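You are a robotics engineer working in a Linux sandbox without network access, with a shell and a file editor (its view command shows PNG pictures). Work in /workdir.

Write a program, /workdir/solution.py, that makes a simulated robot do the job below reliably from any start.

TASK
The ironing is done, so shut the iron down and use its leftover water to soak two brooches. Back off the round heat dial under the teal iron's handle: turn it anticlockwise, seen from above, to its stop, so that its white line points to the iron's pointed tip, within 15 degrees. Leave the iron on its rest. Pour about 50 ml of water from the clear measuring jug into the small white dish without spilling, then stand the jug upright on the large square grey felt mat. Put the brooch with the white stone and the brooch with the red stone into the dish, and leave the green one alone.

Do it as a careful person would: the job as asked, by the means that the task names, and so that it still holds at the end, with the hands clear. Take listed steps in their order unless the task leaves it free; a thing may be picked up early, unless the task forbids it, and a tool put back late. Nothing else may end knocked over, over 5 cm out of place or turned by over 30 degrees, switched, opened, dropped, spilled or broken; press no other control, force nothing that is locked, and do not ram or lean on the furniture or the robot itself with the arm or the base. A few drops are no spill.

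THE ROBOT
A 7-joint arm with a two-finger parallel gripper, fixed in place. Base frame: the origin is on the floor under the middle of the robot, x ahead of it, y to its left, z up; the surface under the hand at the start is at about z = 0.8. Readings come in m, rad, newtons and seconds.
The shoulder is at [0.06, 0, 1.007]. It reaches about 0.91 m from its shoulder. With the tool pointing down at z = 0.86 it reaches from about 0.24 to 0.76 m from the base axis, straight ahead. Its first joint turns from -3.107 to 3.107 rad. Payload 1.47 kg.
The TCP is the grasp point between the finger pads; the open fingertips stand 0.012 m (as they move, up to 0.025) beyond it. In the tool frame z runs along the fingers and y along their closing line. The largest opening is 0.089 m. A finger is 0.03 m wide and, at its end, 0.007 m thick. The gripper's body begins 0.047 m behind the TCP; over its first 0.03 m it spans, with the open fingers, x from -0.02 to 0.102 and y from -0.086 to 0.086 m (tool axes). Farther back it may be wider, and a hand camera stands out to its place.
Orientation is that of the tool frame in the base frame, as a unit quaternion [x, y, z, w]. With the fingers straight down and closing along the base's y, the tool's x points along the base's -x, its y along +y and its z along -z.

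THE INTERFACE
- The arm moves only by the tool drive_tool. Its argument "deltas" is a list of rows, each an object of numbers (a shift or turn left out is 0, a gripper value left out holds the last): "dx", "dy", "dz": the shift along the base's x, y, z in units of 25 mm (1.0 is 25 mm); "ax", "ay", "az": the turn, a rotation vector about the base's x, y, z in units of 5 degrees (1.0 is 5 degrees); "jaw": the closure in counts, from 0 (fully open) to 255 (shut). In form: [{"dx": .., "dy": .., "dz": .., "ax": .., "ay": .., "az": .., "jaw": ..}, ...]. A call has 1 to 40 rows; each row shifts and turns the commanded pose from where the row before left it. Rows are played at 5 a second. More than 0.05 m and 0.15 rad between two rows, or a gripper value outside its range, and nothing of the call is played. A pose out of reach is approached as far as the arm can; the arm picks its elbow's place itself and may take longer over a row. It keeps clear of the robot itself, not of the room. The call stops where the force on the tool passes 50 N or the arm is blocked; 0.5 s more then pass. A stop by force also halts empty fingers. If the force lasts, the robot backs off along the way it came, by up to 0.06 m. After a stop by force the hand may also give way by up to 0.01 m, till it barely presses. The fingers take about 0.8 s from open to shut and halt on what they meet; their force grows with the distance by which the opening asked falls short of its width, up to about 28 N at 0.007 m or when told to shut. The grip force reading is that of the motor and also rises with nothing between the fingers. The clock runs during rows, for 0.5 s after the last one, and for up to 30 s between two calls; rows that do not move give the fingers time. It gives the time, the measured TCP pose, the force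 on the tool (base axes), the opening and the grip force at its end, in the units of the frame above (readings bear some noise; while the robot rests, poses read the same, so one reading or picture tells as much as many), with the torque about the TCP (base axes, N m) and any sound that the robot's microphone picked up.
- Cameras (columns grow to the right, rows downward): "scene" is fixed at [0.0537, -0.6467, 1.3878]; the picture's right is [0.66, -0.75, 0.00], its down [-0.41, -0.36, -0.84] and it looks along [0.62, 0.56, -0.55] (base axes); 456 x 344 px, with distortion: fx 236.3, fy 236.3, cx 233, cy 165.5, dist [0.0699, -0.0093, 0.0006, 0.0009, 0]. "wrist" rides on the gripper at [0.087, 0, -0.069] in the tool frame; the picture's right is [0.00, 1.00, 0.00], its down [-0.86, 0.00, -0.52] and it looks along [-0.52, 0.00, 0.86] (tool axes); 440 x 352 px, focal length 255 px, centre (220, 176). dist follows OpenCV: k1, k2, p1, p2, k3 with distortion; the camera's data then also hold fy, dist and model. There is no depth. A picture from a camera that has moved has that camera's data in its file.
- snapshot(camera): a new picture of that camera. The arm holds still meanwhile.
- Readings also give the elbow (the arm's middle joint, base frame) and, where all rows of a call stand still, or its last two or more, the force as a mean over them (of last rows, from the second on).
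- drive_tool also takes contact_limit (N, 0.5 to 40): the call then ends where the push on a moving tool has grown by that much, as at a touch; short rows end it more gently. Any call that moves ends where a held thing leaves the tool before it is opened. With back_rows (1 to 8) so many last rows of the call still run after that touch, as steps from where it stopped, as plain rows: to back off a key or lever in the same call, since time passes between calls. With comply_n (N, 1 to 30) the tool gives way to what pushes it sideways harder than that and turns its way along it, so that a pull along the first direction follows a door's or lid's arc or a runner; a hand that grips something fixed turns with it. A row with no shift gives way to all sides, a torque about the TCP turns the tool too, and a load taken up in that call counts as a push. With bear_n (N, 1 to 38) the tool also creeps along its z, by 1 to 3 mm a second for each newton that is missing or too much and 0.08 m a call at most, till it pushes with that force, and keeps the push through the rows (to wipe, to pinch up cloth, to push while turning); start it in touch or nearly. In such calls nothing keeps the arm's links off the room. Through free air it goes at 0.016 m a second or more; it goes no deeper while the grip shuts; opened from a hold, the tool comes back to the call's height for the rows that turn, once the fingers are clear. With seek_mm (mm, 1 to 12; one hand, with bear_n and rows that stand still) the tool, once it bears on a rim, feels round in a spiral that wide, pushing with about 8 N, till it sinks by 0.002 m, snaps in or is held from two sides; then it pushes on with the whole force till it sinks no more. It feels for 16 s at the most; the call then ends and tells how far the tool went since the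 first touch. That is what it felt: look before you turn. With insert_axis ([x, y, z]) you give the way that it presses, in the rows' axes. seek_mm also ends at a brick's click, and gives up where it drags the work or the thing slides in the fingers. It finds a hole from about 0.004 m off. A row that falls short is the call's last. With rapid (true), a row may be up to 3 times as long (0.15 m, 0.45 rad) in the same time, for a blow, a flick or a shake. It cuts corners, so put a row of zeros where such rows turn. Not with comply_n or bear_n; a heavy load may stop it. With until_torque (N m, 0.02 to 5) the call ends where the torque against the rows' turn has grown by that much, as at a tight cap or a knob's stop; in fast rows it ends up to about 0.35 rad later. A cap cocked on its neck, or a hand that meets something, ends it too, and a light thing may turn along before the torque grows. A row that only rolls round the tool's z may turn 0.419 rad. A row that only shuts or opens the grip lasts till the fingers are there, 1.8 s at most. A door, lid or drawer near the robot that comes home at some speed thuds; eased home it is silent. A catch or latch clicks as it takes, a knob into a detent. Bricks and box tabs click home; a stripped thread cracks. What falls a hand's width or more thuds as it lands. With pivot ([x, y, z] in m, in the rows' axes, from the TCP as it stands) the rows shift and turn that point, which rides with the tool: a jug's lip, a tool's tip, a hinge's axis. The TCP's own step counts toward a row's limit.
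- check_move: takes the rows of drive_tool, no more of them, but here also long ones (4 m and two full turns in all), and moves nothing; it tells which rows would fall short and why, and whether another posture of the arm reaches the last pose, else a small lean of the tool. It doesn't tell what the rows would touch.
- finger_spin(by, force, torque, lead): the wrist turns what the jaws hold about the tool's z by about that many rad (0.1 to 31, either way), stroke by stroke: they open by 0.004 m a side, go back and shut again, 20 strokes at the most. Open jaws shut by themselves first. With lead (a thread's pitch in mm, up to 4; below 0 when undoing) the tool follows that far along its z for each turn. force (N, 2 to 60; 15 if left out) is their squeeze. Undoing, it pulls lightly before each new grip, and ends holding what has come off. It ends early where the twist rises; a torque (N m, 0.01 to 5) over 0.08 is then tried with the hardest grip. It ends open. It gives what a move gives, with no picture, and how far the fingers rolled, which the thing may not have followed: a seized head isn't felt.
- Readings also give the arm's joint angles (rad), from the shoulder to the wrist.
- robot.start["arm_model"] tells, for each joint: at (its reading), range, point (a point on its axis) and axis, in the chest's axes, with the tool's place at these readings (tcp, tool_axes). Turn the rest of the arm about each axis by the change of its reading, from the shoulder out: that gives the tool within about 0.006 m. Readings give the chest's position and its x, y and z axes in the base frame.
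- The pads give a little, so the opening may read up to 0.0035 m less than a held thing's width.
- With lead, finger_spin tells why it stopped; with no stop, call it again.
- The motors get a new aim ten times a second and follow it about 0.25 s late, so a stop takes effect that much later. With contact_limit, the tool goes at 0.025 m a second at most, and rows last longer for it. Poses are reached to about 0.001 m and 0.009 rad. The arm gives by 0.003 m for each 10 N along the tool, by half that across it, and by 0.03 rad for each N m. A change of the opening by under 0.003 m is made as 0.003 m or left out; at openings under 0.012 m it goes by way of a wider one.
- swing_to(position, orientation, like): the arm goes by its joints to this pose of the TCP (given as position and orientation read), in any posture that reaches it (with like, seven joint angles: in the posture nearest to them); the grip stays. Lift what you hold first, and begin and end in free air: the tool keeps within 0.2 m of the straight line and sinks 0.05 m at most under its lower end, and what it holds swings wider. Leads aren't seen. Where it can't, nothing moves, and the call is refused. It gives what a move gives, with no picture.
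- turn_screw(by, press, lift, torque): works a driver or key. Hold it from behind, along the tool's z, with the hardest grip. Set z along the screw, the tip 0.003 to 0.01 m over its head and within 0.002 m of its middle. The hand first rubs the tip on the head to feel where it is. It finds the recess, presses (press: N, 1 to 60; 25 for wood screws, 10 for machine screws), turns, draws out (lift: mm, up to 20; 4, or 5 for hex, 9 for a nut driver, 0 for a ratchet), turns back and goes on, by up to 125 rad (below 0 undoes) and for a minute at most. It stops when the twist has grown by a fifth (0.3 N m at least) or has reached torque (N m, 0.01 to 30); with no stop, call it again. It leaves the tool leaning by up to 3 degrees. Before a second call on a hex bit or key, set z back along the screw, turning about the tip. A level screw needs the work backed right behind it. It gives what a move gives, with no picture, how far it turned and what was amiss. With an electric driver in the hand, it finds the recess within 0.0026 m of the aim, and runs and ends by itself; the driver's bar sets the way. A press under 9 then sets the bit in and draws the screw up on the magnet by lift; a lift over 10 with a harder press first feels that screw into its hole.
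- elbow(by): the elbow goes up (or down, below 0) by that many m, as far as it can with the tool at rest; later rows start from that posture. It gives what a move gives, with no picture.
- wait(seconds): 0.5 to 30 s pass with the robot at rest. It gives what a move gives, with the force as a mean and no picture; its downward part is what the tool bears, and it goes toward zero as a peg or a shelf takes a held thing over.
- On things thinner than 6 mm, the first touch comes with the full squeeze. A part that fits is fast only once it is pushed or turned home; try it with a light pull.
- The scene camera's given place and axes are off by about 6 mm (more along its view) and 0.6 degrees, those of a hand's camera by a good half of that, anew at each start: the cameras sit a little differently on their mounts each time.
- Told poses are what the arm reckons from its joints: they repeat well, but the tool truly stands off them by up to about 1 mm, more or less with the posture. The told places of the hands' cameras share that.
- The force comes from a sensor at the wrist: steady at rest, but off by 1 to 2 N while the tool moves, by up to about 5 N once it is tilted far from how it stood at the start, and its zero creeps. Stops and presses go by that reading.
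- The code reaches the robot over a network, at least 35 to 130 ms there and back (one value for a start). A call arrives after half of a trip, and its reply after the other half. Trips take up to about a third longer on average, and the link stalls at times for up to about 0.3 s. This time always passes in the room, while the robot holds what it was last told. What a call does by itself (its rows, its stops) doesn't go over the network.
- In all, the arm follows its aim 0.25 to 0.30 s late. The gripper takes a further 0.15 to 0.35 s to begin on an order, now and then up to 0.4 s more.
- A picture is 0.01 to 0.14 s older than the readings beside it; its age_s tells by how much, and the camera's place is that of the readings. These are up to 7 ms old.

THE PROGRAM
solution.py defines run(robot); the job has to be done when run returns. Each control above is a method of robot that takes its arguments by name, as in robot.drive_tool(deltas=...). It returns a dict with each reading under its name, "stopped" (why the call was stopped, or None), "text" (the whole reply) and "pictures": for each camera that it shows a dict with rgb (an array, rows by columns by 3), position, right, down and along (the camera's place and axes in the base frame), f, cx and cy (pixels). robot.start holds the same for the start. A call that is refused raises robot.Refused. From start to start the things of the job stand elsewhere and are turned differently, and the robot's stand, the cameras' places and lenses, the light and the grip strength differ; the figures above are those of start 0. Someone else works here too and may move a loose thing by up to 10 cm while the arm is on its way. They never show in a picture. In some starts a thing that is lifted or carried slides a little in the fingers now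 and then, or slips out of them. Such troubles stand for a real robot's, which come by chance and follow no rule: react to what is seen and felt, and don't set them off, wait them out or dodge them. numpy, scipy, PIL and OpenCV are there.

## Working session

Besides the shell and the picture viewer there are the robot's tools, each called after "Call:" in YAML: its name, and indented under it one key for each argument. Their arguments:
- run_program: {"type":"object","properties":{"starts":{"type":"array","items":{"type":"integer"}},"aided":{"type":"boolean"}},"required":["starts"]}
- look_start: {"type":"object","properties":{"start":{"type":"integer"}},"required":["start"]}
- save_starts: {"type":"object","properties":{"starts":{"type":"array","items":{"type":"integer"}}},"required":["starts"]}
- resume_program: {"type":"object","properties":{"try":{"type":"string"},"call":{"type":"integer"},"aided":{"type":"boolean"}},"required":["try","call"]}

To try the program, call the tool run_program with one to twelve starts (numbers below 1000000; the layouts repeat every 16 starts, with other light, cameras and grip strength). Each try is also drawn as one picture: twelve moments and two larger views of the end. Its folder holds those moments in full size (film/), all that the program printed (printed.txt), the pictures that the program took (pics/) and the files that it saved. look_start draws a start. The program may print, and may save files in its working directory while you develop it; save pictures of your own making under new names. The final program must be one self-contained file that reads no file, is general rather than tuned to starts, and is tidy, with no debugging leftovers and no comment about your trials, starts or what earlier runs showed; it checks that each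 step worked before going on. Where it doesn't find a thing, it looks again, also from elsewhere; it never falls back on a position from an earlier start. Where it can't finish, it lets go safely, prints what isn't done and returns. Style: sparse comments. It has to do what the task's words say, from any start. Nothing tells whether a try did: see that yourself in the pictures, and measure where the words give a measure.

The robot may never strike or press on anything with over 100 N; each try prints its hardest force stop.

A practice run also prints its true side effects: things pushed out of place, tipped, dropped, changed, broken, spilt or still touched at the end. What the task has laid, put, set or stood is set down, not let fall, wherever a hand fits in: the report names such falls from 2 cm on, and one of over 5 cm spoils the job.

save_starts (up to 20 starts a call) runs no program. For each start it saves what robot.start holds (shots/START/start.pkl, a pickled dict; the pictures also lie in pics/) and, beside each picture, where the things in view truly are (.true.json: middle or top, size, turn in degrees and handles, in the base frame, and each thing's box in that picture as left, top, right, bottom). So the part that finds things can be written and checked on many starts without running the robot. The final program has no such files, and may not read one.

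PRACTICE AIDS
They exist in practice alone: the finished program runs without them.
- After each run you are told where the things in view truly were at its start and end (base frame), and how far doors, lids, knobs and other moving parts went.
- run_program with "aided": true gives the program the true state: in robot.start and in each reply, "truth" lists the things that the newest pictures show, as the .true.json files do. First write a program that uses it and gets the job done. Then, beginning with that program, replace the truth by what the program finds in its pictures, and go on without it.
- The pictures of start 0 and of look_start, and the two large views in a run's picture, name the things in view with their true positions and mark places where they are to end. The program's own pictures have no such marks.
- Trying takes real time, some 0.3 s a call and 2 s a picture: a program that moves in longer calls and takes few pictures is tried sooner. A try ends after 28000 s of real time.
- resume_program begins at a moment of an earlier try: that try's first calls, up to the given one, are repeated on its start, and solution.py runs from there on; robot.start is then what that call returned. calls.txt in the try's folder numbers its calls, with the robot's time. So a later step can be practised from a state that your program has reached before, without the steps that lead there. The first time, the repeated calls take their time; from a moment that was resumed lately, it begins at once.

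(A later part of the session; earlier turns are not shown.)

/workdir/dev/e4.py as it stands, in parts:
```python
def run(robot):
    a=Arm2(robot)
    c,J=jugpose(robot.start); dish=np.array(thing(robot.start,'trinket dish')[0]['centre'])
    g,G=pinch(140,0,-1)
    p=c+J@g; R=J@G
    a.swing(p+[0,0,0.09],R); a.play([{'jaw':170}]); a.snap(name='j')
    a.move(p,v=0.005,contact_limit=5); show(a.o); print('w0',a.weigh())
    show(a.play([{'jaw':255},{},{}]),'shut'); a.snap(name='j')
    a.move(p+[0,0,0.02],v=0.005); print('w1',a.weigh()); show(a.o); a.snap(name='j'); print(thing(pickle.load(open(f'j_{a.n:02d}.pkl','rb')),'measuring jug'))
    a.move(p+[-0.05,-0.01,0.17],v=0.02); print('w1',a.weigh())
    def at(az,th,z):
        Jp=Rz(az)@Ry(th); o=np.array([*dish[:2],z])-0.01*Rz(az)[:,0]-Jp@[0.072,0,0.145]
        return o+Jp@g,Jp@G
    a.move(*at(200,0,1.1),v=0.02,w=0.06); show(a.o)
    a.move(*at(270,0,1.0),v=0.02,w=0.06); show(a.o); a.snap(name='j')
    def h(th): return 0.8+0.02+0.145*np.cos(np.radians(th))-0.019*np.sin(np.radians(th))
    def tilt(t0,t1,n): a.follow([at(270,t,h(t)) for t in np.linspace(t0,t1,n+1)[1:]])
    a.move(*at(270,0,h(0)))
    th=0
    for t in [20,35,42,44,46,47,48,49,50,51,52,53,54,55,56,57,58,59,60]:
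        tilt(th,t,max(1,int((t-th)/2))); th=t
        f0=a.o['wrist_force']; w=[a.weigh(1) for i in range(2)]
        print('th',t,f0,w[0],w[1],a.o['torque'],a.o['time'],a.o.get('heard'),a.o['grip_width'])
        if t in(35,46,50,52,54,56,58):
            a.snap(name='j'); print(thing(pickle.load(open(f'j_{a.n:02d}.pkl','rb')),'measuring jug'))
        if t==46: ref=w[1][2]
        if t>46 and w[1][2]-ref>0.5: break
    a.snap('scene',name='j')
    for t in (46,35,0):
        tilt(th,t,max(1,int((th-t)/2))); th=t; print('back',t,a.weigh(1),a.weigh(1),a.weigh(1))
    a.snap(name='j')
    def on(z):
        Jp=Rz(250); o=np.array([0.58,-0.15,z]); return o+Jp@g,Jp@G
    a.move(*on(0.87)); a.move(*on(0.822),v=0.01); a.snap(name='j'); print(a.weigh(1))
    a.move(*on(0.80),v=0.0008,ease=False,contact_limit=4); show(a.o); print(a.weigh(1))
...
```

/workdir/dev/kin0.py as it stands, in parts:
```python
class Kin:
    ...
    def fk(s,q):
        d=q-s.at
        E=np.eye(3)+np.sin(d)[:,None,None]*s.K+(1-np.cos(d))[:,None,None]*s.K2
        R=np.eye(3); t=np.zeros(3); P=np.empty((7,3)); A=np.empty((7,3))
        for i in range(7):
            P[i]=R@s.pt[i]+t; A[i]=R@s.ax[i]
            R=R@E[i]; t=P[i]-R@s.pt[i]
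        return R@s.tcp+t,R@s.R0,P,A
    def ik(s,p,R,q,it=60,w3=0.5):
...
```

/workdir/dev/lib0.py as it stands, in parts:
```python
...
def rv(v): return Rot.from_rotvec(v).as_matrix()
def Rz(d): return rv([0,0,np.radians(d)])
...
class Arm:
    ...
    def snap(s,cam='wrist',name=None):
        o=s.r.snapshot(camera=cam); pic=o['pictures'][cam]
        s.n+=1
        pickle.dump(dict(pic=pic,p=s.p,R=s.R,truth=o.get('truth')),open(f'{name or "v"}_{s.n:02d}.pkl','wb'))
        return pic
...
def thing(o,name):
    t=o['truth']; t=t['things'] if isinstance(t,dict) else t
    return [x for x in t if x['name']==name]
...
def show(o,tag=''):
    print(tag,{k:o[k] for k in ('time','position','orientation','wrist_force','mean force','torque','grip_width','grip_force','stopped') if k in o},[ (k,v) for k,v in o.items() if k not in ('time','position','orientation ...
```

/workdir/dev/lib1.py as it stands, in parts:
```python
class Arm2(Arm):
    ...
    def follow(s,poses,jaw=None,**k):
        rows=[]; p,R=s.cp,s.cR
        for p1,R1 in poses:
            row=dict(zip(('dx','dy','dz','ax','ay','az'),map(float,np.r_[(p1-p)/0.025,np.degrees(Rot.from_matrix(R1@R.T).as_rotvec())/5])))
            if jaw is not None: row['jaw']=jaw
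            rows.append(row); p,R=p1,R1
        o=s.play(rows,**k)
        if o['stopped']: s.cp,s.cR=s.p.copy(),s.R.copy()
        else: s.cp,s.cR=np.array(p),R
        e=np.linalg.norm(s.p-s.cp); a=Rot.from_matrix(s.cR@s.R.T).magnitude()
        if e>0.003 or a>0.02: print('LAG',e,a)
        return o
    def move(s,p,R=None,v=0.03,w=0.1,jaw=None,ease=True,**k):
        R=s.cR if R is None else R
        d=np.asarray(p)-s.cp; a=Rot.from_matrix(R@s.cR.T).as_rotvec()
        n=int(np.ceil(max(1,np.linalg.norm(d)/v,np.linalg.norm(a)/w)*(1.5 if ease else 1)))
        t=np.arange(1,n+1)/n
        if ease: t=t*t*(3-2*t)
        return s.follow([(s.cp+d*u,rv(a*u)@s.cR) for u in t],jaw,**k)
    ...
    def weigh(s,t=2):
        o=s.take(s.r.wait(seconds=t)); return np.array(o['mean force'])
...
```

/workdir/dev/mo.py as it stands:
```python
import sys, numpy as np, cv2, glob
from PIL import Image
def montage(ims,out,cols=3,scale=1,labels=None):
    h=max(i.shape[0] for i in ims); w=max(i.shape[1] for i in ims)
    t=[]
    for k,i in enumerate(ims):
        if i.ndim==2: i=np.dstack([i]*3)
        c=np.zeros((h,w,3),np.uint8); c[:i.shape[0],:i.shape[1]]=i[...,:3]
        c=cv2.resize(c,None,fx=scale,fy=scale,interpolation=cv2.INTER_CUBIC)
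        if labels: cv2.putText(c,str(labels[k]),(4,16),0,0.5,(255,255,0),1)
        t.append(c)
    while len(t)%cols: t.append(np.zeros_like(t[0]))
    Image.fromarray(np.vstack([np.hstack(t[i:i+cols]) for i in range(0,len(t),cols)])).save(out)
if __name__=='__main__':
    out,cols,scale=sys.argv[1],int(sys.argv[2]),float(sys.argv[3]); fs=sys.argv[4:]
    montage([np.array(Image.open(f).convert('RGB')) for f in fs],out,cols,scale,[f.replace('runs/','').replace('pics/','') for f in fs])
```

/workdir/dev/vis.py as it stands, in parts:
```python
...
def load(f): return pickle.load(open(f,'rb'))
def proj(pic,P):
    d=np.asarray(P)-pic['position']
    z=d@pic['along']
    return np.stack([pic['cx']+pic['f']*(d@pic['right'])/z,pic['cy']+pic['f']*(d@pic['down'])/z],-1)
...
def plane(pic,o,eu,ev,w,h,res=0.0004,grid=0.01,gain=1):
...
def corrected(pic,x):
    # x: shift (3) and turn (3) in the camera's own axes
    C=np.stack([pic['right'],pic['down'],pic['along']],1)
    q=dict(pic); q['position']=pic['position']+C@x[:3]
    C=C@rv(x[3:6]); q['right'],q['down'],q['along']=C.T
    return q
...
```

View /workdir/out/b.png

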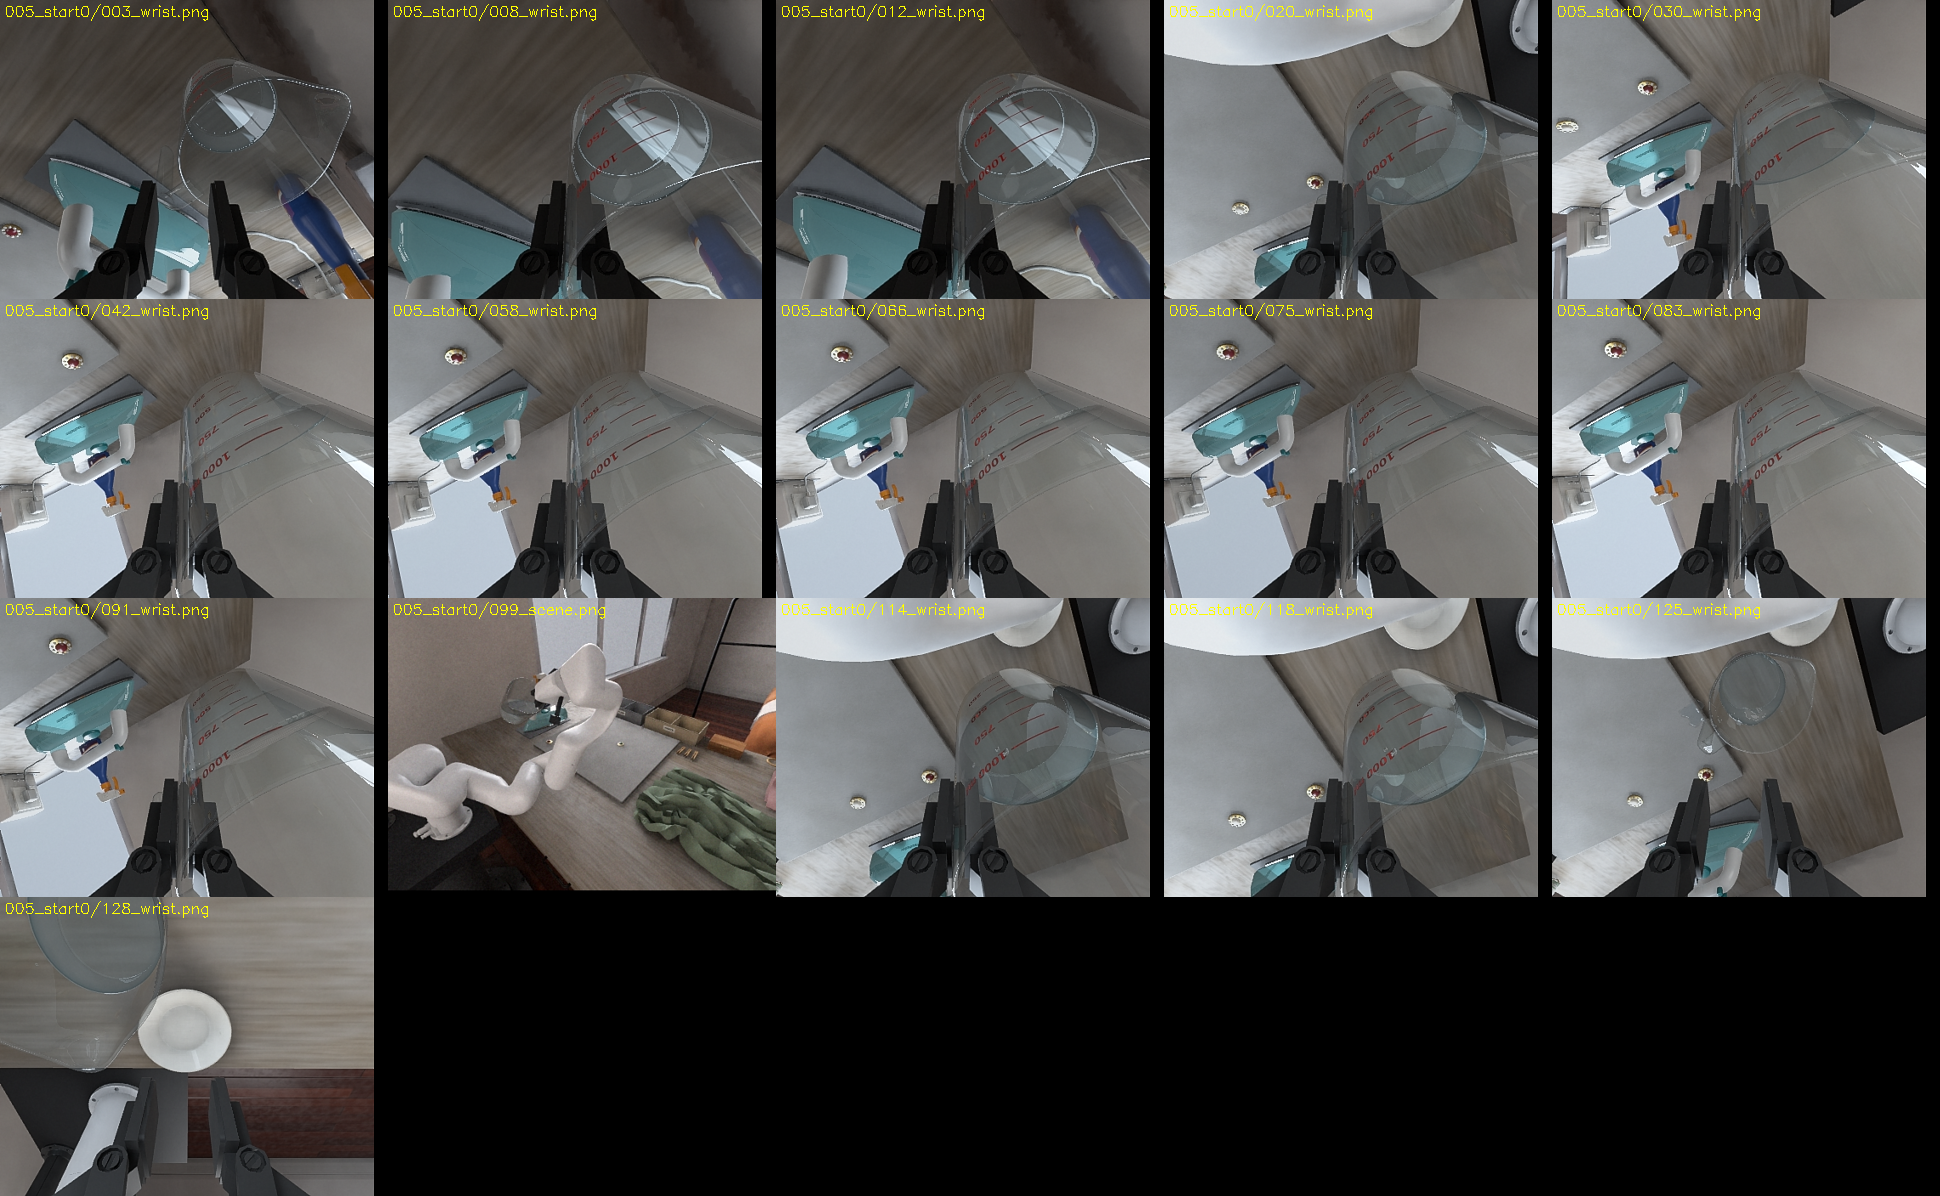

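```bash
cd /workdir; cat > dev/t5.py <<'E'
for f in ('lib0','kin0','lib1'): exec(open(f'dev/{f}.py').read())
import re,glob
np.set_printoptions(precision=3,suppress=True,linewidth=200)
st=pickle.load(open('shots/0/start.pkl','rb')); K=Kin(st)
qs=[np.array(eval(re.search(r'(?:q|swing) (\[.*?\])',l).group(1))) for l in open('runs/003_start0/printed.txt') if l.startswith(('go',' swing'))]
for q0,q1 in zip(qs,qs[1:]):
    p0,R0=K.fk(q0)[:2]; p1,R1=K.fk(q1)[:2]; a=Rot.from_matrix(R1@R0.T).as_rotvec(); q=q0
    for t in np.linspace(0,1,30): q,e=K.ik(p0+(p1-p0)*t,rv(a*t)@R0,q,w3=0)
    print(q0,q1,q-q1)
E
python3 dev/t5.py
python3 - <<'E'
s=open('/workdir/dev/e4.py').read()
s=s.replace("a.move(*at(200,0,1.1),v=0.02,w=0.06); show(a.o)","a.move(*at(0,0,1.1),v=0.02,w=0.06) if 0 else a.move(np.array([0.38,0.1,1.08]),Rz(-90)@a.cR,v=0.02,w=0.06); print(a.o['joint angles'])")
s=s.replace("a.move(*at(270,0,1.0),v=0.02,w=0.06); show(a.o)","a.move(*at(270,0,1.0),v=0.02,w=0.06); print(a.o['joint angles'])")
s=s.replace("if t>46 and w[1][2]-ref>0.5: break","if t>46 and w[1][2]-ref>0.6: break")
s=s.replace("    a.move(*at(270,0,h(0)))\n","""    a.move(*at(270,0,h(0)))
    for i in range(4):
        print('rep',a.weigh(1),a.weigh(1),a.o['torque']); tilt(0,4,3); tilt(4,0,3)
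""")
s=s.replace("    a.snap(name='j')\n    def on","""    for i in range(4):
        print('rep',a.weigh(1),a.weigh(1),a.o['torque']); tilt(0,4,3); tilt(4,0,3)
    a.snap(name='j')\n    def on""")
open('/workdir/dev/e4.py','w').write(s)
s=open('/workdir/dev/lib1.py').read()
s=s.replace("print('LAG',e,a)","print('LAG',e,a,o['text']); assert e<0.02")
open('/workdir/dev/lib1.py','w').write(s)
E
cat dev/lib0.py dev/kin0.py dev/lib1.py dev/e4.py > solution.py
```

```text
[-0.059  0.476 -0.033  1.285  0.518  1.447  1.398] [0.101 0.499 0.021 1.449 0.534 1.187 1.489] [-0. -0.  0.  0. -0. -0.  0.]
[0.101 0.499 0.021 1.449 0.534 1.187 1.489] [-0.182  0.618  0.141  1.543  0.976  1.274  1.056] [ 0. -0. -0. -0.  0.  0. -0.]
[-0.182  0.618  0.141  1.543  0.976  1.274  1.056] [-0.033  0.572  0.131  1.546  0.878  1.141  1.213] [ 0. -0. -0. -0.  0.  0. -0.]
[-0.033  0.572  0.131  1.546  0.878  1.141  1.213] [-0.284  0.656  0.096  1.459  0.922  1.41   1.023] [ 0.001 -0.    -0.002 -0.     0.001  0.001 -0.   ]
[-0.284  0.656  0.096  1.459  0.922  1.41   1.023] [-0.07   0.291  0.133  1.953  1.091  0.853  1.229] [-0.003  0.     0.004  0.    -0.001 -0.001  0.   ]
[-0.07   0.291  0.133  1.953  1.091  0.853  1.229] [-0.11   0.85   0.143  1.052  0.705  1.532  1.175] [ 0.001 -0.    -0.002 -0.     0.001  0.    -0.   ]
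[-0.11   0.85   0.143  1.052  0.705  1.532  1.175] [-0.073  0.471 -0.014  1.299  0.517  1.438  1.398] [ 0.  0. -0. -0.  0.  0. -0.]
[-0.073  0.471 -0.014  1.299  0.517  1.438  1.398] [-0.211  0.539  0.058  1.401  1.014  1.518 -1.963] [-0.198  0.018  0.281  0.012 -0.126 -0.082  0.047]
[-0.211  0.539  0.058  1.401  1.014  1.518 -1.963] [-0.113  0.607  0.052  1.525  1.079  1.354 -2.096] [-0.027  0.001  0.036  0.001 -0.017 -0.013  0.006]
[-0.113  0.607  0.052  1.525  1.079  1.354 -2.096] [-0.234  0.752  0.117  1.503  1.229  1.487 -2.248] [ 0.003 -0.    -0.004 -0.     0.002  0.002 -0.001]
[-0.234  0.752  0.117  1.503  1.229  1.487 -2.248] [-0.194  0.782  0.136  1.531  1.255  1.41  -2.293] [ 0.003 -0.    -0.004 -0.     0.002  0.002 -0.   ]
[-0.194  0.782  0.136  1.531  1.255  1.41  -2.293] [-0.178  0.321  0.155  2.096  1.613  1.021 -2.367] [ 0.004 -0.    -0.004  0.     0.001  0.001  0.   ]
[-0.178  0.321  0.155  2.096  1.613  1.021 -2.367] [ 0.126  0.255  0.089  1.682  0.515  0.932 -1.178] [ 0.005 -0.    -0.006 -0.     0.002  0.001 -0.001]
[ 0.126  0.255  0.089  1.682  0.515  0.932 -1.178] [ 0.476  0.258 -0.038  1.515 -0.127  1.117  0.485] [ 0.009  0.    -0.01   0.     0.003 -0.    -0.002]
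[ 0.476  0.258 -0.038  1.515 -0.127  1.117  0.485] [ 0.632  0.565  0.124  1.143 -0.162  1.08   0.253] [ 0.004 -0.    -0.006  0.     0.004 -0.    -0.002]
[ 0.632  0.565  0.124  1.143 -0.162  1.08   0.253] [ 0.621  0.435  0.113  1.564 -0.199  0.71   0.316] [ 0.002 -0.    -0.002  0.     0.001 -0.    -0.001]
[ 0.621  0.435  0.113  1.564 -0.199  0.71   0.316] [ 0.618  0.3    0.131  1.438 -0.185  0.878  0.281] [ 0.003 -0.    -0.004  0.     0.002 -0.    -0.001]
[ 0.618  0.3    0.131  1.438 -0.185  0.878  0.281] [ 0.089  0.187  0.449  1.946  1.051  0.538 -1.522] [ 0.012 -0.001 -0.013 -0.     0.003  0.002 -0.002]
[ 0.089  0.187  0.449  1.946  1.051  0.538 -1.522] [-0.072  0.452  0.363  1.735  1.196  1.052 -2.018] [-0.055  0.01   0.07   0.002 -0.027 -0.023  0.009]
```

Call:
run_program:
  starts: [0]
  aided: true

```text
start 0: the program ran to its end; ended at 193 s after 127 calls; force stops 0; side effects: none; picture: runs/006_start0/film.png
truly, at the start (base frame, m): iron heat dial middle [0.665, 0.24, 0.885], turned to 170.0 degrees (shut 0.0, open 270.0); measuring jug middle [0.613, 0.455, 0.872], turned -93.0 degrees; trinket dish middle [0.268, -0.125, 0.812], turned 97.0 degrees; pressing mat top [0.743, -0.16, 0.811], turned -90.0 degrees; hijab brooch middle [0.713, 0.04, 0.817], turned -90.0 degrees; hijab brooch middle [0.543, 0.06, 0.817], turned -90.0 degrees; iron middle [0.65, 0.24, 0.882], turned 0.0 degrees; iron rest middle [0.65, 0.24, 0.803], turned -90.0 degrees
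truly, at the end (base frame, m): iron heat dial middle [0.665, 0.24, 0.885], turned to 170.0 degrees (shut 0.0, open 270.0); measuring jug middle [0.59, -0.135, 0.884], turned 72.0 degrees; trinket dish middle [0.267, -0.148, 0.812], turned 92.0 degrees; pressing mat top [0.743, -0.16, 0.811], turned -90.0 degrees; hijab brooch middle [0.543, 0.06, 0.817], turned -90.0 degrees; middle table drawer middle [0.388, -0.375, 0.676], slid to 0.0 (shut 0.0, open 0.3); left table drawer middle [0.388, 0.162, 0.676], slid to 0.0 (shut 0.0, open 0.3)
truly, parts that move: iron heat dial turns from 0 (shut) to 270 (open) degrees: 170 at the start, 170 to 170 on the way, 170 at the end; water spray trigger turns from 0 (shut) to 20 (open) degrees: -0 at the start, -0 to -0 on the way, -0 at the end; left table drawer slides from 0 (shut) to 300 (open) mm: 0 at the start, 0 to 0 on the way, 0 at the end; middle table drawer slides from 0 (shut) to 300 (open) mm: 0 at the start, 0 to 0 on the way, 0 at the end
0.803, 1.033], 'handles': [[0.268, 0.041, 0.986]]}]
th 53 [3.3, 1.6, -6.2] [ 3.23  1.65 -6.33] [ 3.21  1.63 -6.31] [-0.19, 0.19, 0.35] 115.4 None 0.0056
th 54 [3.1, 1.4, -6.4] [ 3.2   1.42 -6.3 ] [ 3.18  1.41 -6.3 ] [-0.17, 0.18, 0.34] 119.3 None 0.0056
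[{'name': 'measuring jug', 'centre': [0.27, -0.003, 0.918], 'size': [0.173, 0.12, 0.145], 'yaw': 93.0, 'tilt': 55, 'foot_top_z': [0.803, 1.032], 'handles': [[0.268, 0.037, 0.987]]}]
th 55 [3.1, 1.5, -6.2] [ 3.19  1.48 -6.35] [ 3.17  1.5  -6.31] [-0.17, 0.19, 0.35] 123.3 None 0.0056
th 56 [3.5, 1.2, -6.3] [ 3.09  1.45 -6.38] [ 3.11  1.44 -6.33] [-0.15, 0.2, 0.36] 127.2 None 0.0056
[{'name': 'measuring jug', 'centre': [0.271, -0.004, 0.917], 'size': [0.173, 0.12, 0.145], 'yaw': 93.0, 'tilt': 57, 'foot_top_z': [0.803, 1.031], 'handles': [[0.268, 0.033, 0.988]]}]
th 57 [3.1, 1.6, -5.9] [ 3.21  1.6  -5.91] [ 3.22  1.6  -5.89] [-0.18, 0.19, 0.37] 131.2 None 0.0056
back 46 [ 3.1   1.25 -5.77] [ 3.11  1.25 -5.75] [ 3.09  1.26 -5.76]
back 35 [ 2.7   0.81 -5.76] [ 2.69  0.77 -5.78] [ 2.68  0.77 -5.77]
back 0 [ 0.45 -0.43 -4.59] [ 0.48 -0.46 -4.62] [ 0.46 -0.48 -4.59]
rep [ 0.48 -0.51 -4.57] [ 0.47 -0.52 -4.59] [0.29, -0.1, 0.0]
rep [ 0.57 -0.29 -4.71] [ 0.6  -0.3  -4.73] [0.24, -0.09, 0.0]
rep [ 0.53 -0.23 -4.56] [ 0.57 -0.24 -4.57] [0.25, -0.1, 0.0]
rep [ 0.51 -0.24 -4.71] [ 0.54 -0.22 -4.72] [0.24, -0.11, 0.0]
[ 0.94 -0.32 -4.92]
STOP stopped in row 10: the force on the tool changed by as much as was asked; the commanded pose now lies on the row's line, as far along as the tool got
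 {'time': 185.4, 'position': [0.6299, -0.1214, 0.9367], 'orientation': [0.866, -0.5, -0.013, 0.021], 'wrist_force': [0.5, -0.1, -4.9], 'torque': [0.15, -0.15, 0.0], 'grip_width': 0.0056, 'grip_force': 27.3, 'stopped': "stopped in row 10: the force on the tool changed by as much as was asked; the commanded pose now lies on the row's line, as far along as the tool got"} [('stopped in row 10', "the force on the tool changed by as much as was asked; the commanded pose now lies on the row's line, as far along as the tool got")]
[ 0.45 -0.03 -4.63]
 {'time': 188.3, 'position': [0.6301, -0.1214, 0.9362], 'orientation': [0.866, -0.5, -0.014, 0.022], 'wrist_force': [0.5, -0.1, 0.2], 'mean force': [0.44, -0.07, -0.88], 'torque': [0.02, 0.06, 0.0], 'grip_width': 0.0301, 'grip_force': 0.1, 'stopped': None} []
 swing [-0.48 -0.72 -0.    2.62 -0.    1.25 -0.48] [-0.476, -0.728, -0.005, 2.62, -0.002, 1.246, -0.476] 193.3 [-0.0003 -0.0002 -0.0006] None
```

```bash
cd /workdir; sed "s/'//g; s/orientation/o/; s/position/p/; s/wrist_force/F/" runs/006_start0/printed.txt | cut -c1-250 | head -38; ls runs/006_start0/pics/*.png | sed -n '6,$p' | xargs python3 dev/mo.py out/b.png 4 1.1
```

```text
 swing [ 0.69  0.74  0.    0.86  0.01  1.49 -1.7 ] [0.721, 0.747, -0.061, 0.853, 0.051, 1.494, -1.716] 1.9 [ 0.0001  0.0005 -0.0001] None
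 {time: 10.0, p: [0.5747, 0.4285, 0.9212], o: [0.366, 0.93, 0.023, 0.008], F: [0.4, 0.1, 0.1], torque: [-0.02, 0.07, 0.0], grip_width: 0.0291, grip_force: 0.1, stopped: None} []
w0 [0.39 0.02 0.2 ]
shut {time: 14.4, p: [0.5752, 0.4284, 0.9215], o: [0.367, 0.93, 0.025, 0.009], F: [1.2, -0.7, 0.3], mean force: [0.97, -0.18, 0.24], torque: [0.12, -0.03, -0.08], grip_width: 0.0056, grip_force: 27.6, stopped: None} []
w1 [ 0.22  0.22 -5.24]
 {time: 19.0, p: [0.5746, 0.428, 0.9403], o: [0.366, 0.93, 0.021, 0.008], F: [0.3, 0.3, -5.3], mean force: [0.22, 0.22, -5.24], torque: [-0.26, 0.25, 0.0], grip_width: 0.0056, grip_force: 28.0, stopped: None} []
[{name: measuring jug, centre: [0.61, 0.454, 0.89], size: [0.173, 0.12, 0.145], yaw: -91.0, tilt: 2, foot_top_z: [0.814, 0.966], handles: [[0.609, 0.374, 0.899]]}]
w1 [ 0.57  0.18 -5.07]
[0.531, -0.511, -0.148, 2.194, -0.119, 1.436, -0.405]
[0.058, -0.796, -0.014, 2.658, -0.049, 1.314, 0.754]
rep [ 0.6   0.4  -3.28] [ 0.5   0.17 -3.44] [0.2, -0.1, 0.0]
rep [ 0.3   0.49 -3.3 ] [ 0.24  0.32 -3.46] [0.14, -0.09, -0.01]
rep [-0.11  0.24 -3.37] [-0.05  0.17 -3.42] [0.15, -0.06, -0.04]
rep [ 0.13  0.04 -3.96] [ 0.14 -0.01 -4.  ] [0.14, -0.05, -0.02]
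th 20 [0.6, 0.8, -6.0] [ 1.55  0.52 -5.92] [ 1.54  0.45 -5.85] [0.02, 0.05, 0.05] 70.4 None 0.0056
th 35 [2.2, 0.8, -6.0] [ 2.07  0.95 -6.18] [ 2.02  0.99 -6.2 ] [-0.12, 0.12, 0.15] 75.5 None 0.0056
[{name: measuring jug, centre: [0.27, 0.0, 0.918], size: [0.173, 0.12, 0.145], yaw: 92.0, tilt: 36, foot_top_z: [0.807, 1.029], handles: [[0.268, 0.061, 0.971]]}]
th 42 [2.7, 1.1, -6.4] [ 2.68  1.14 -6.43] [ 2.7   1.14 -6.42] [-0.13, 0.18, 0.23] 80.0 None 0.0056
th 44 [2.7, 1.5, -6.2] [ 2.75  1.45 -6.16] [ 2.76  1.44 -6.16] [-0.19, 0.18, 0.24] 83.9 None 0.0056
th 46 [2.8, 1.4, -6.6] [ 2.86  1.47 -6.54] [ 2.89  1.44 -6.56] [-0.15, 0.2, 0.28] 87.8 None 0.0056
[{name: measuring jug, centre: [0.271, -0.001, 0.919], size: [0.173, 0.12, 0.145], yaw: 93.0, tilt: 47, foot_top_z: [0.804, 1.033], handles: [[0.268, 0.049, 0.982]]}]
th 47 [2.7, 1.7, -6.6] [ 2.91  1.54 -6.53] [ 2.93  1.52 -6.52] [-0.17, 0.19, 0.28] 91.8 None 0.0056
th 48 [3.0, 1.6, -6.3] [ 2.88  1.6  -6.27] [ 2.86  1.56 -6.3 ] [-0.18, 0.19, 0.28] 95.7 None 0.0056
th 49 [2.8, 1.4, -6.5] [ 2.87  1.41 -6.51] [ 2.84  1.4  -6.5 ] [-0.15, 0.17, 0.29] 99.6 None 0.0056
th 50 [2.7, 1.5, -6.0] [ 2.79  1.44 -5.97] [ 2.82  1.41 -6.  ] [-0.21, 0.16, 0.28] 103.5 None 0.0056
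[{name: measuring jug, centre: [0.271, -0.001, 0.918], size: [0.173, 0.12, 0.145], yaw: 93.0, tilt: 51, foot_top_z: [0.803, 1.033], handles: [[0.268, 0.044, 0.985]]}]
th 51 [2.9, 1.4, -6.2] [ 2.89  1.33 -6.21] [ 2.92  1.32 -6.2 ] [-0.18, 0.17, 0.3] 107.5 None 0.0056
th 52 [2.9, 1.7, -6.3] [ 3.04  1.59 -6.27] [ 3.07  1.63 -6.3 ] [-0.2, 0.18, 0.32] 111.4 None 0.0056
[{name: measuring jug, centre: [0.271, -0.002, 0.918], size: [0.173, 0.12, 0.145], yaw: 93.0, tilt: 53, foot_top_z: [0.803, 1.033], handles: [[0.268, 0.041, 0.986]]}]
th 53 [3.3, 1.6, -6.2] [ 3.23  1.65 -6.33] [ 3.21  1.63 -6.31] [-0.19, 0.19, 0.35] 115.4 None 0.0056
th 54 [3.1, 1.4, -6.4] [ 3.2   1.42 -6.3 ] [ 3.18  1.41 -6.3 ] [-0.17, 0.18, 0.34] 119.3 None 0.0056
[{name: measuring jug, centre: [0.27, -0.003, 0.918], size: [0.173, 0.12, 0.145], yaw: 93.0, tilt: 55, foot_top_z: [0.803, 1.032], handles: [[0.268, 0.037, 0.987]]}]
th 55 [3.1, 1.5, -6.2] [ 3.19  1.48 -6.35] [ 3.17  1.5  -6.31] [-0.17, 0.19, 0.35] 123.3 None 0.0056
th 56 [3.5, 1.2, -6.3] [ 3.09  1.45 -6.38] [ 3.11  1.44 -6.33] [-0.15, 0.2, 0.36] 127.2 None 0.0056
[{name: measuring jug, centre: [0.271, -0.004, 0.917], size: [0.173, 0.12, 0.145], yaw: 93.0, tilt: 57, foot_top_z: [0.803, 1.031], handles: [[0.268, 0.033, 0.988]]}]
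th 57 [3.1, 1.6, -5.9] [ 3.21  1.6  -5.91] [ 3.22  1.6  -5.89] [-0.18, 0.19, 0.37] 131.2 None 0.0056
back 46 [ 3.1   1.25 -5.77] [ 3.11  1.25 -5.75] [ 3.09  1.26 -5.76]
back 35 [ 2.7   0.81 -5.76] [ 2.69  0.77 -5.78] [ 2.68  0.77 -5.77]
```

View /workdir/out/b.png

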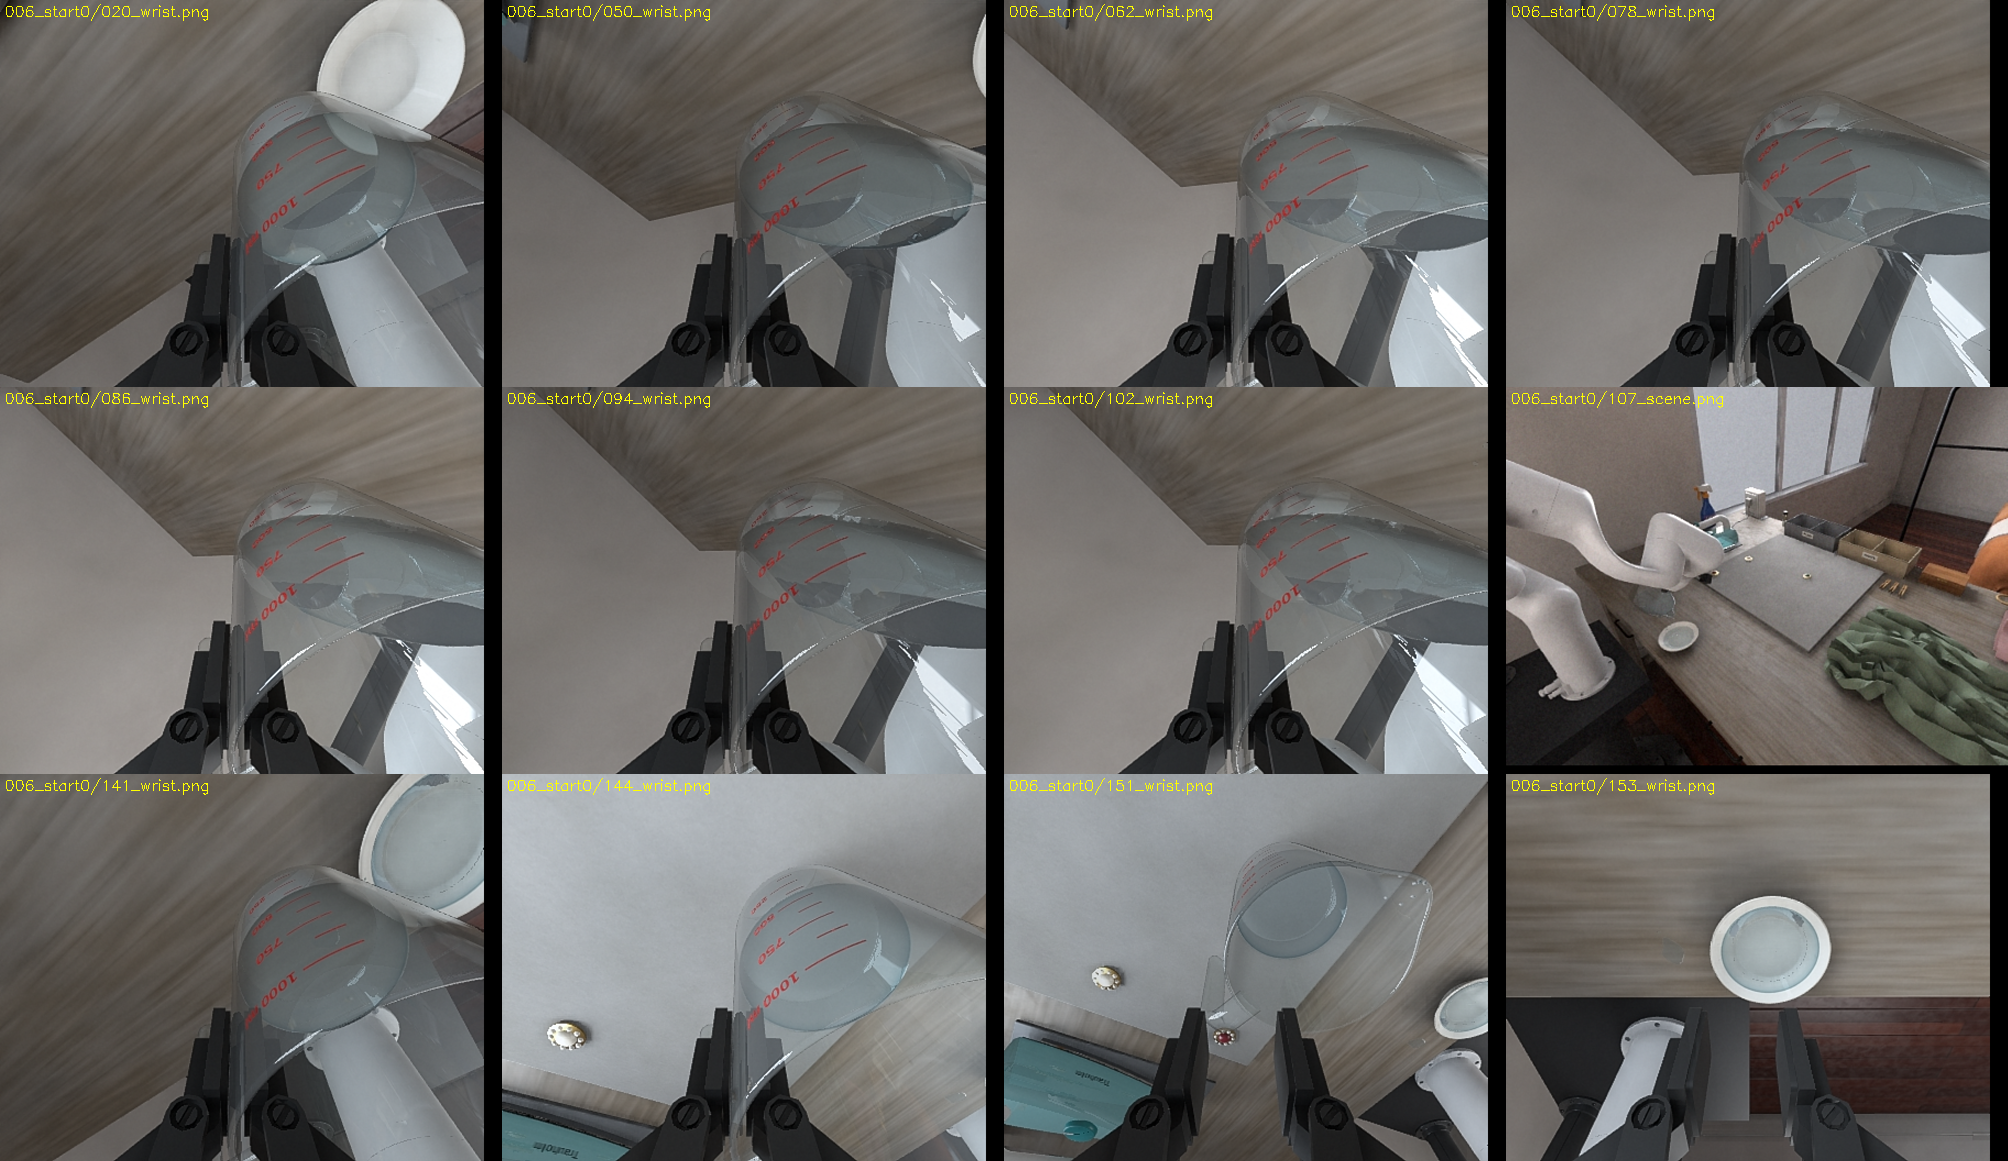

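View /workdir/runs/006_start0/film.png

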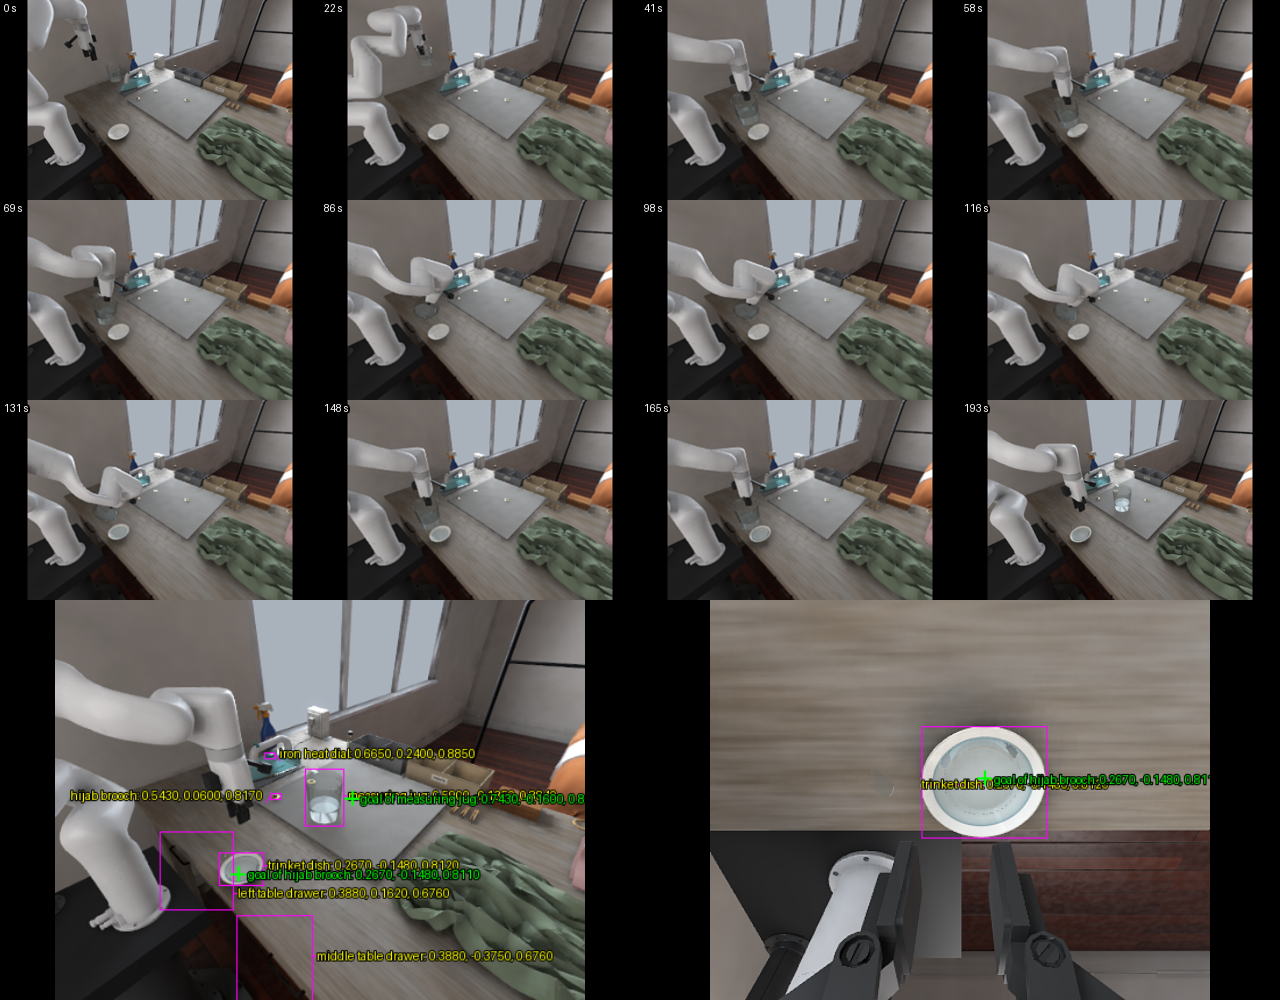

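```bash
cd /workdir; cat > dev/t3.py <<'E'
exec(open('dev/vis.py').read())
x=np.load('out/x0.npy')
fs=sorted(glob.glob('runs/006_start0/*.pkl')); print(fs)
L=[load(f) for f in fs]
pics=[corrected(l['pic'],x) for l in L]
ims=[plane(pics[-1],[0.267,-0.148,0.818],[1,0,0],[0,1,0],0.09,0.11,res=0.0003,gain=1.2)]
ims+=[plane(pics[3],[0.268,-0.125,0.824],[1,0,0],[0,1,0],0.09,0.11,res=0.0003,gain=1.2)]
ims+=[cv2.resize(pics[-5]['rgb'][200:260,130:190],(600,600),interpolation=cv2.INTER_CUBIC)]
montage(ims,'out/a.png',3)
for l in L:
    print(l['p'],thing(l,'trinket dish')[0]['centre'],thing(l,'measuring jug')[0]['centre'],thing(l,'measuring jug')[0]['tilt'])
E
python3 dev/t3.py
```

```text
['runs/006_start0/j_01.pkl', 'runs/006_start0/j_02.pkl', 'runs/006_start0/j_03.pkl', 'runs/006_start0/j_04.pkl', 'runs/006_start0/j_05.pkl', 'runs/006_start0/j_06.pkl', 'runs/006_start0/j_07.pkl', 'runs/006_start0/j_08.pkl', 'runs/006_start0/j_09.pkl', 'runs/006_start0/j_10.pkl', 'runs/006_start0/j_11.pkl', 'runs/006_start0/j_12.pkl', 'runs/006_start0/j_13.pkl', 'runs/006_start0/j_14.pkl', 'runs/006_start0/j_15.pkl']
[0.5742 0.4285 1.0108] [0.268, -0.125, 0.812] [0.613, 0.455, 0.872] 0
[0.5752 0.4284 0.9215] [0.268, -0.125, 0.812] [0.612, 0.455, 0.873] 0
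[0.5746 0.428  0.9403] [0.268, -0.125, 0.812] [0.61, 0.454, 0.89] 2
[0.3053 0.0016 0.9761] [0.268, -0.125, 0.812] [0.271, -0.027, 0.926] 2
[ 0.3048 -0.0056  0.9753] [0.268, -0.126, 0.812] [0.27, 0.0, 0.918] 36
[ 0.3048 -0.0172  0.9738] [0.268, -0.126, 0.812] [0.271, -0.001, 0.919] 47
[ 0.3053 -0.0217  0.9719] [0.268, -0.126, 0.812] [0.271, -0.001, 0.918] 51
[ 0.3052 -0.0241  0.9708] [0.268, -0.126, 0.812] [0.271, -0.002, 0.918] 53
[ 0.3047 -0.0271  0.97  ] [0.268, -0.126, 0.812] [0.27, -0.003, 0.918] 55
[ 0.3052 -0.0302  0.9683] [0.268, -0.126, 0.812] [0.271, -0.004, 0.917] 57
[ 0.3052 -0.0317  0.967 ] [0.268, -0.126, 0.812] [0.271, -0.005, 0.916] 58
[0.3055 0.0009 0.9408] [0.266, -0.144, 0.812] [0.271, -0.027, 0.89] 1
[ 0.6302 -0.1214  0.9425] [0.267, -0.148, 0.812] [0.588, -0.136, 0.892] 1
[ 0.6298 -0.1214  1.0364] [0.267, -0.148, 0.812] [0.59, -0.135, 0.884] 0
[ 0.2997 -0.1252  0.9794] [0.267, -0.148, 0.812] [0.59, -0.135, 0.884] 0
```

View /workdir/out/a.png

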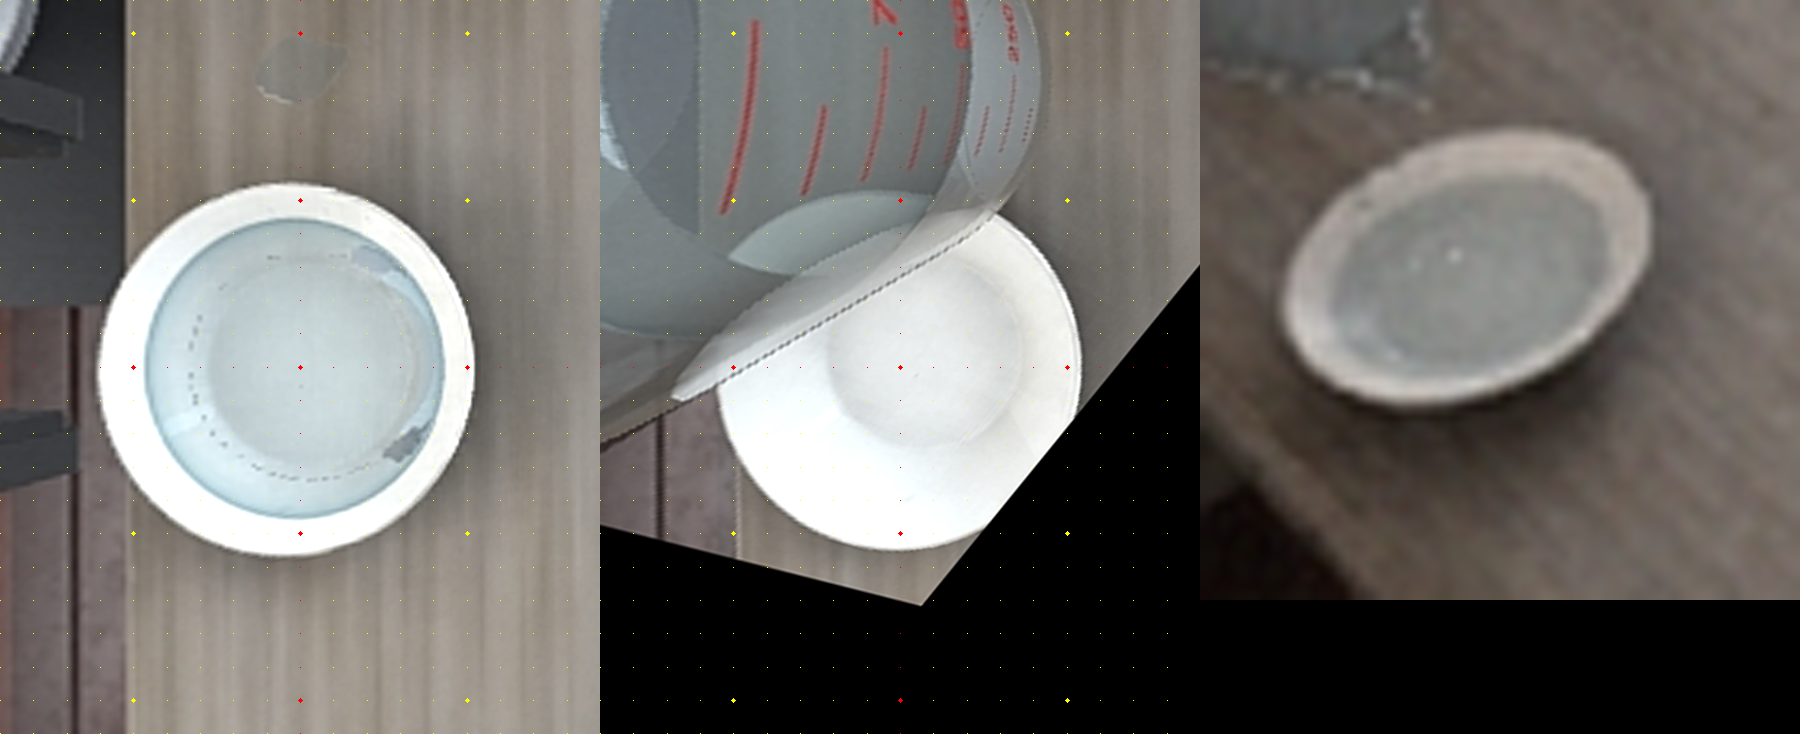

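```bash
cd /workdir; cat > dev/t3.py <<'E'
exec(open('dev/vis.py').read())
x=np.load('out/x0.npy')
l=load('runs/003_start0/iron_15.pkl'); 
ims=[]
for pic,p,R in ((l['pic'],l['p'],l['R']),):
  for rgb in (pic['rgb'],load('shots/0/start.pkl')['pictures']['wrist']['rgb']):
    c=corrected(pic,x); S=6
    im=cv2.resize((255*(rgb/255.)**0.6).astype(np.uint8),None,fx=S,fy=S,interpolation=cv2.INTER_CUBIC)
    for s in (1,-1):
        for X in (0.015,-0.015):
            for Y in (0.0444,0.0514):
                for Z in (0.012,0,-0.012,-0.024):
                    u=proj(c,p+R@[X,s*Y,Z])*S; cv2.circle(im,(int(u[0]),int(u[1])),2,(255,0,0) if X>0 else (0,255,0),-1)
    ims+=[im[215*S:,:150*S],im[215*S:,290*S:]]
montage(ims[:4],'out/a.png',2,0.9)
E
python3 dev/t3.py
```

```text
(no output)
```

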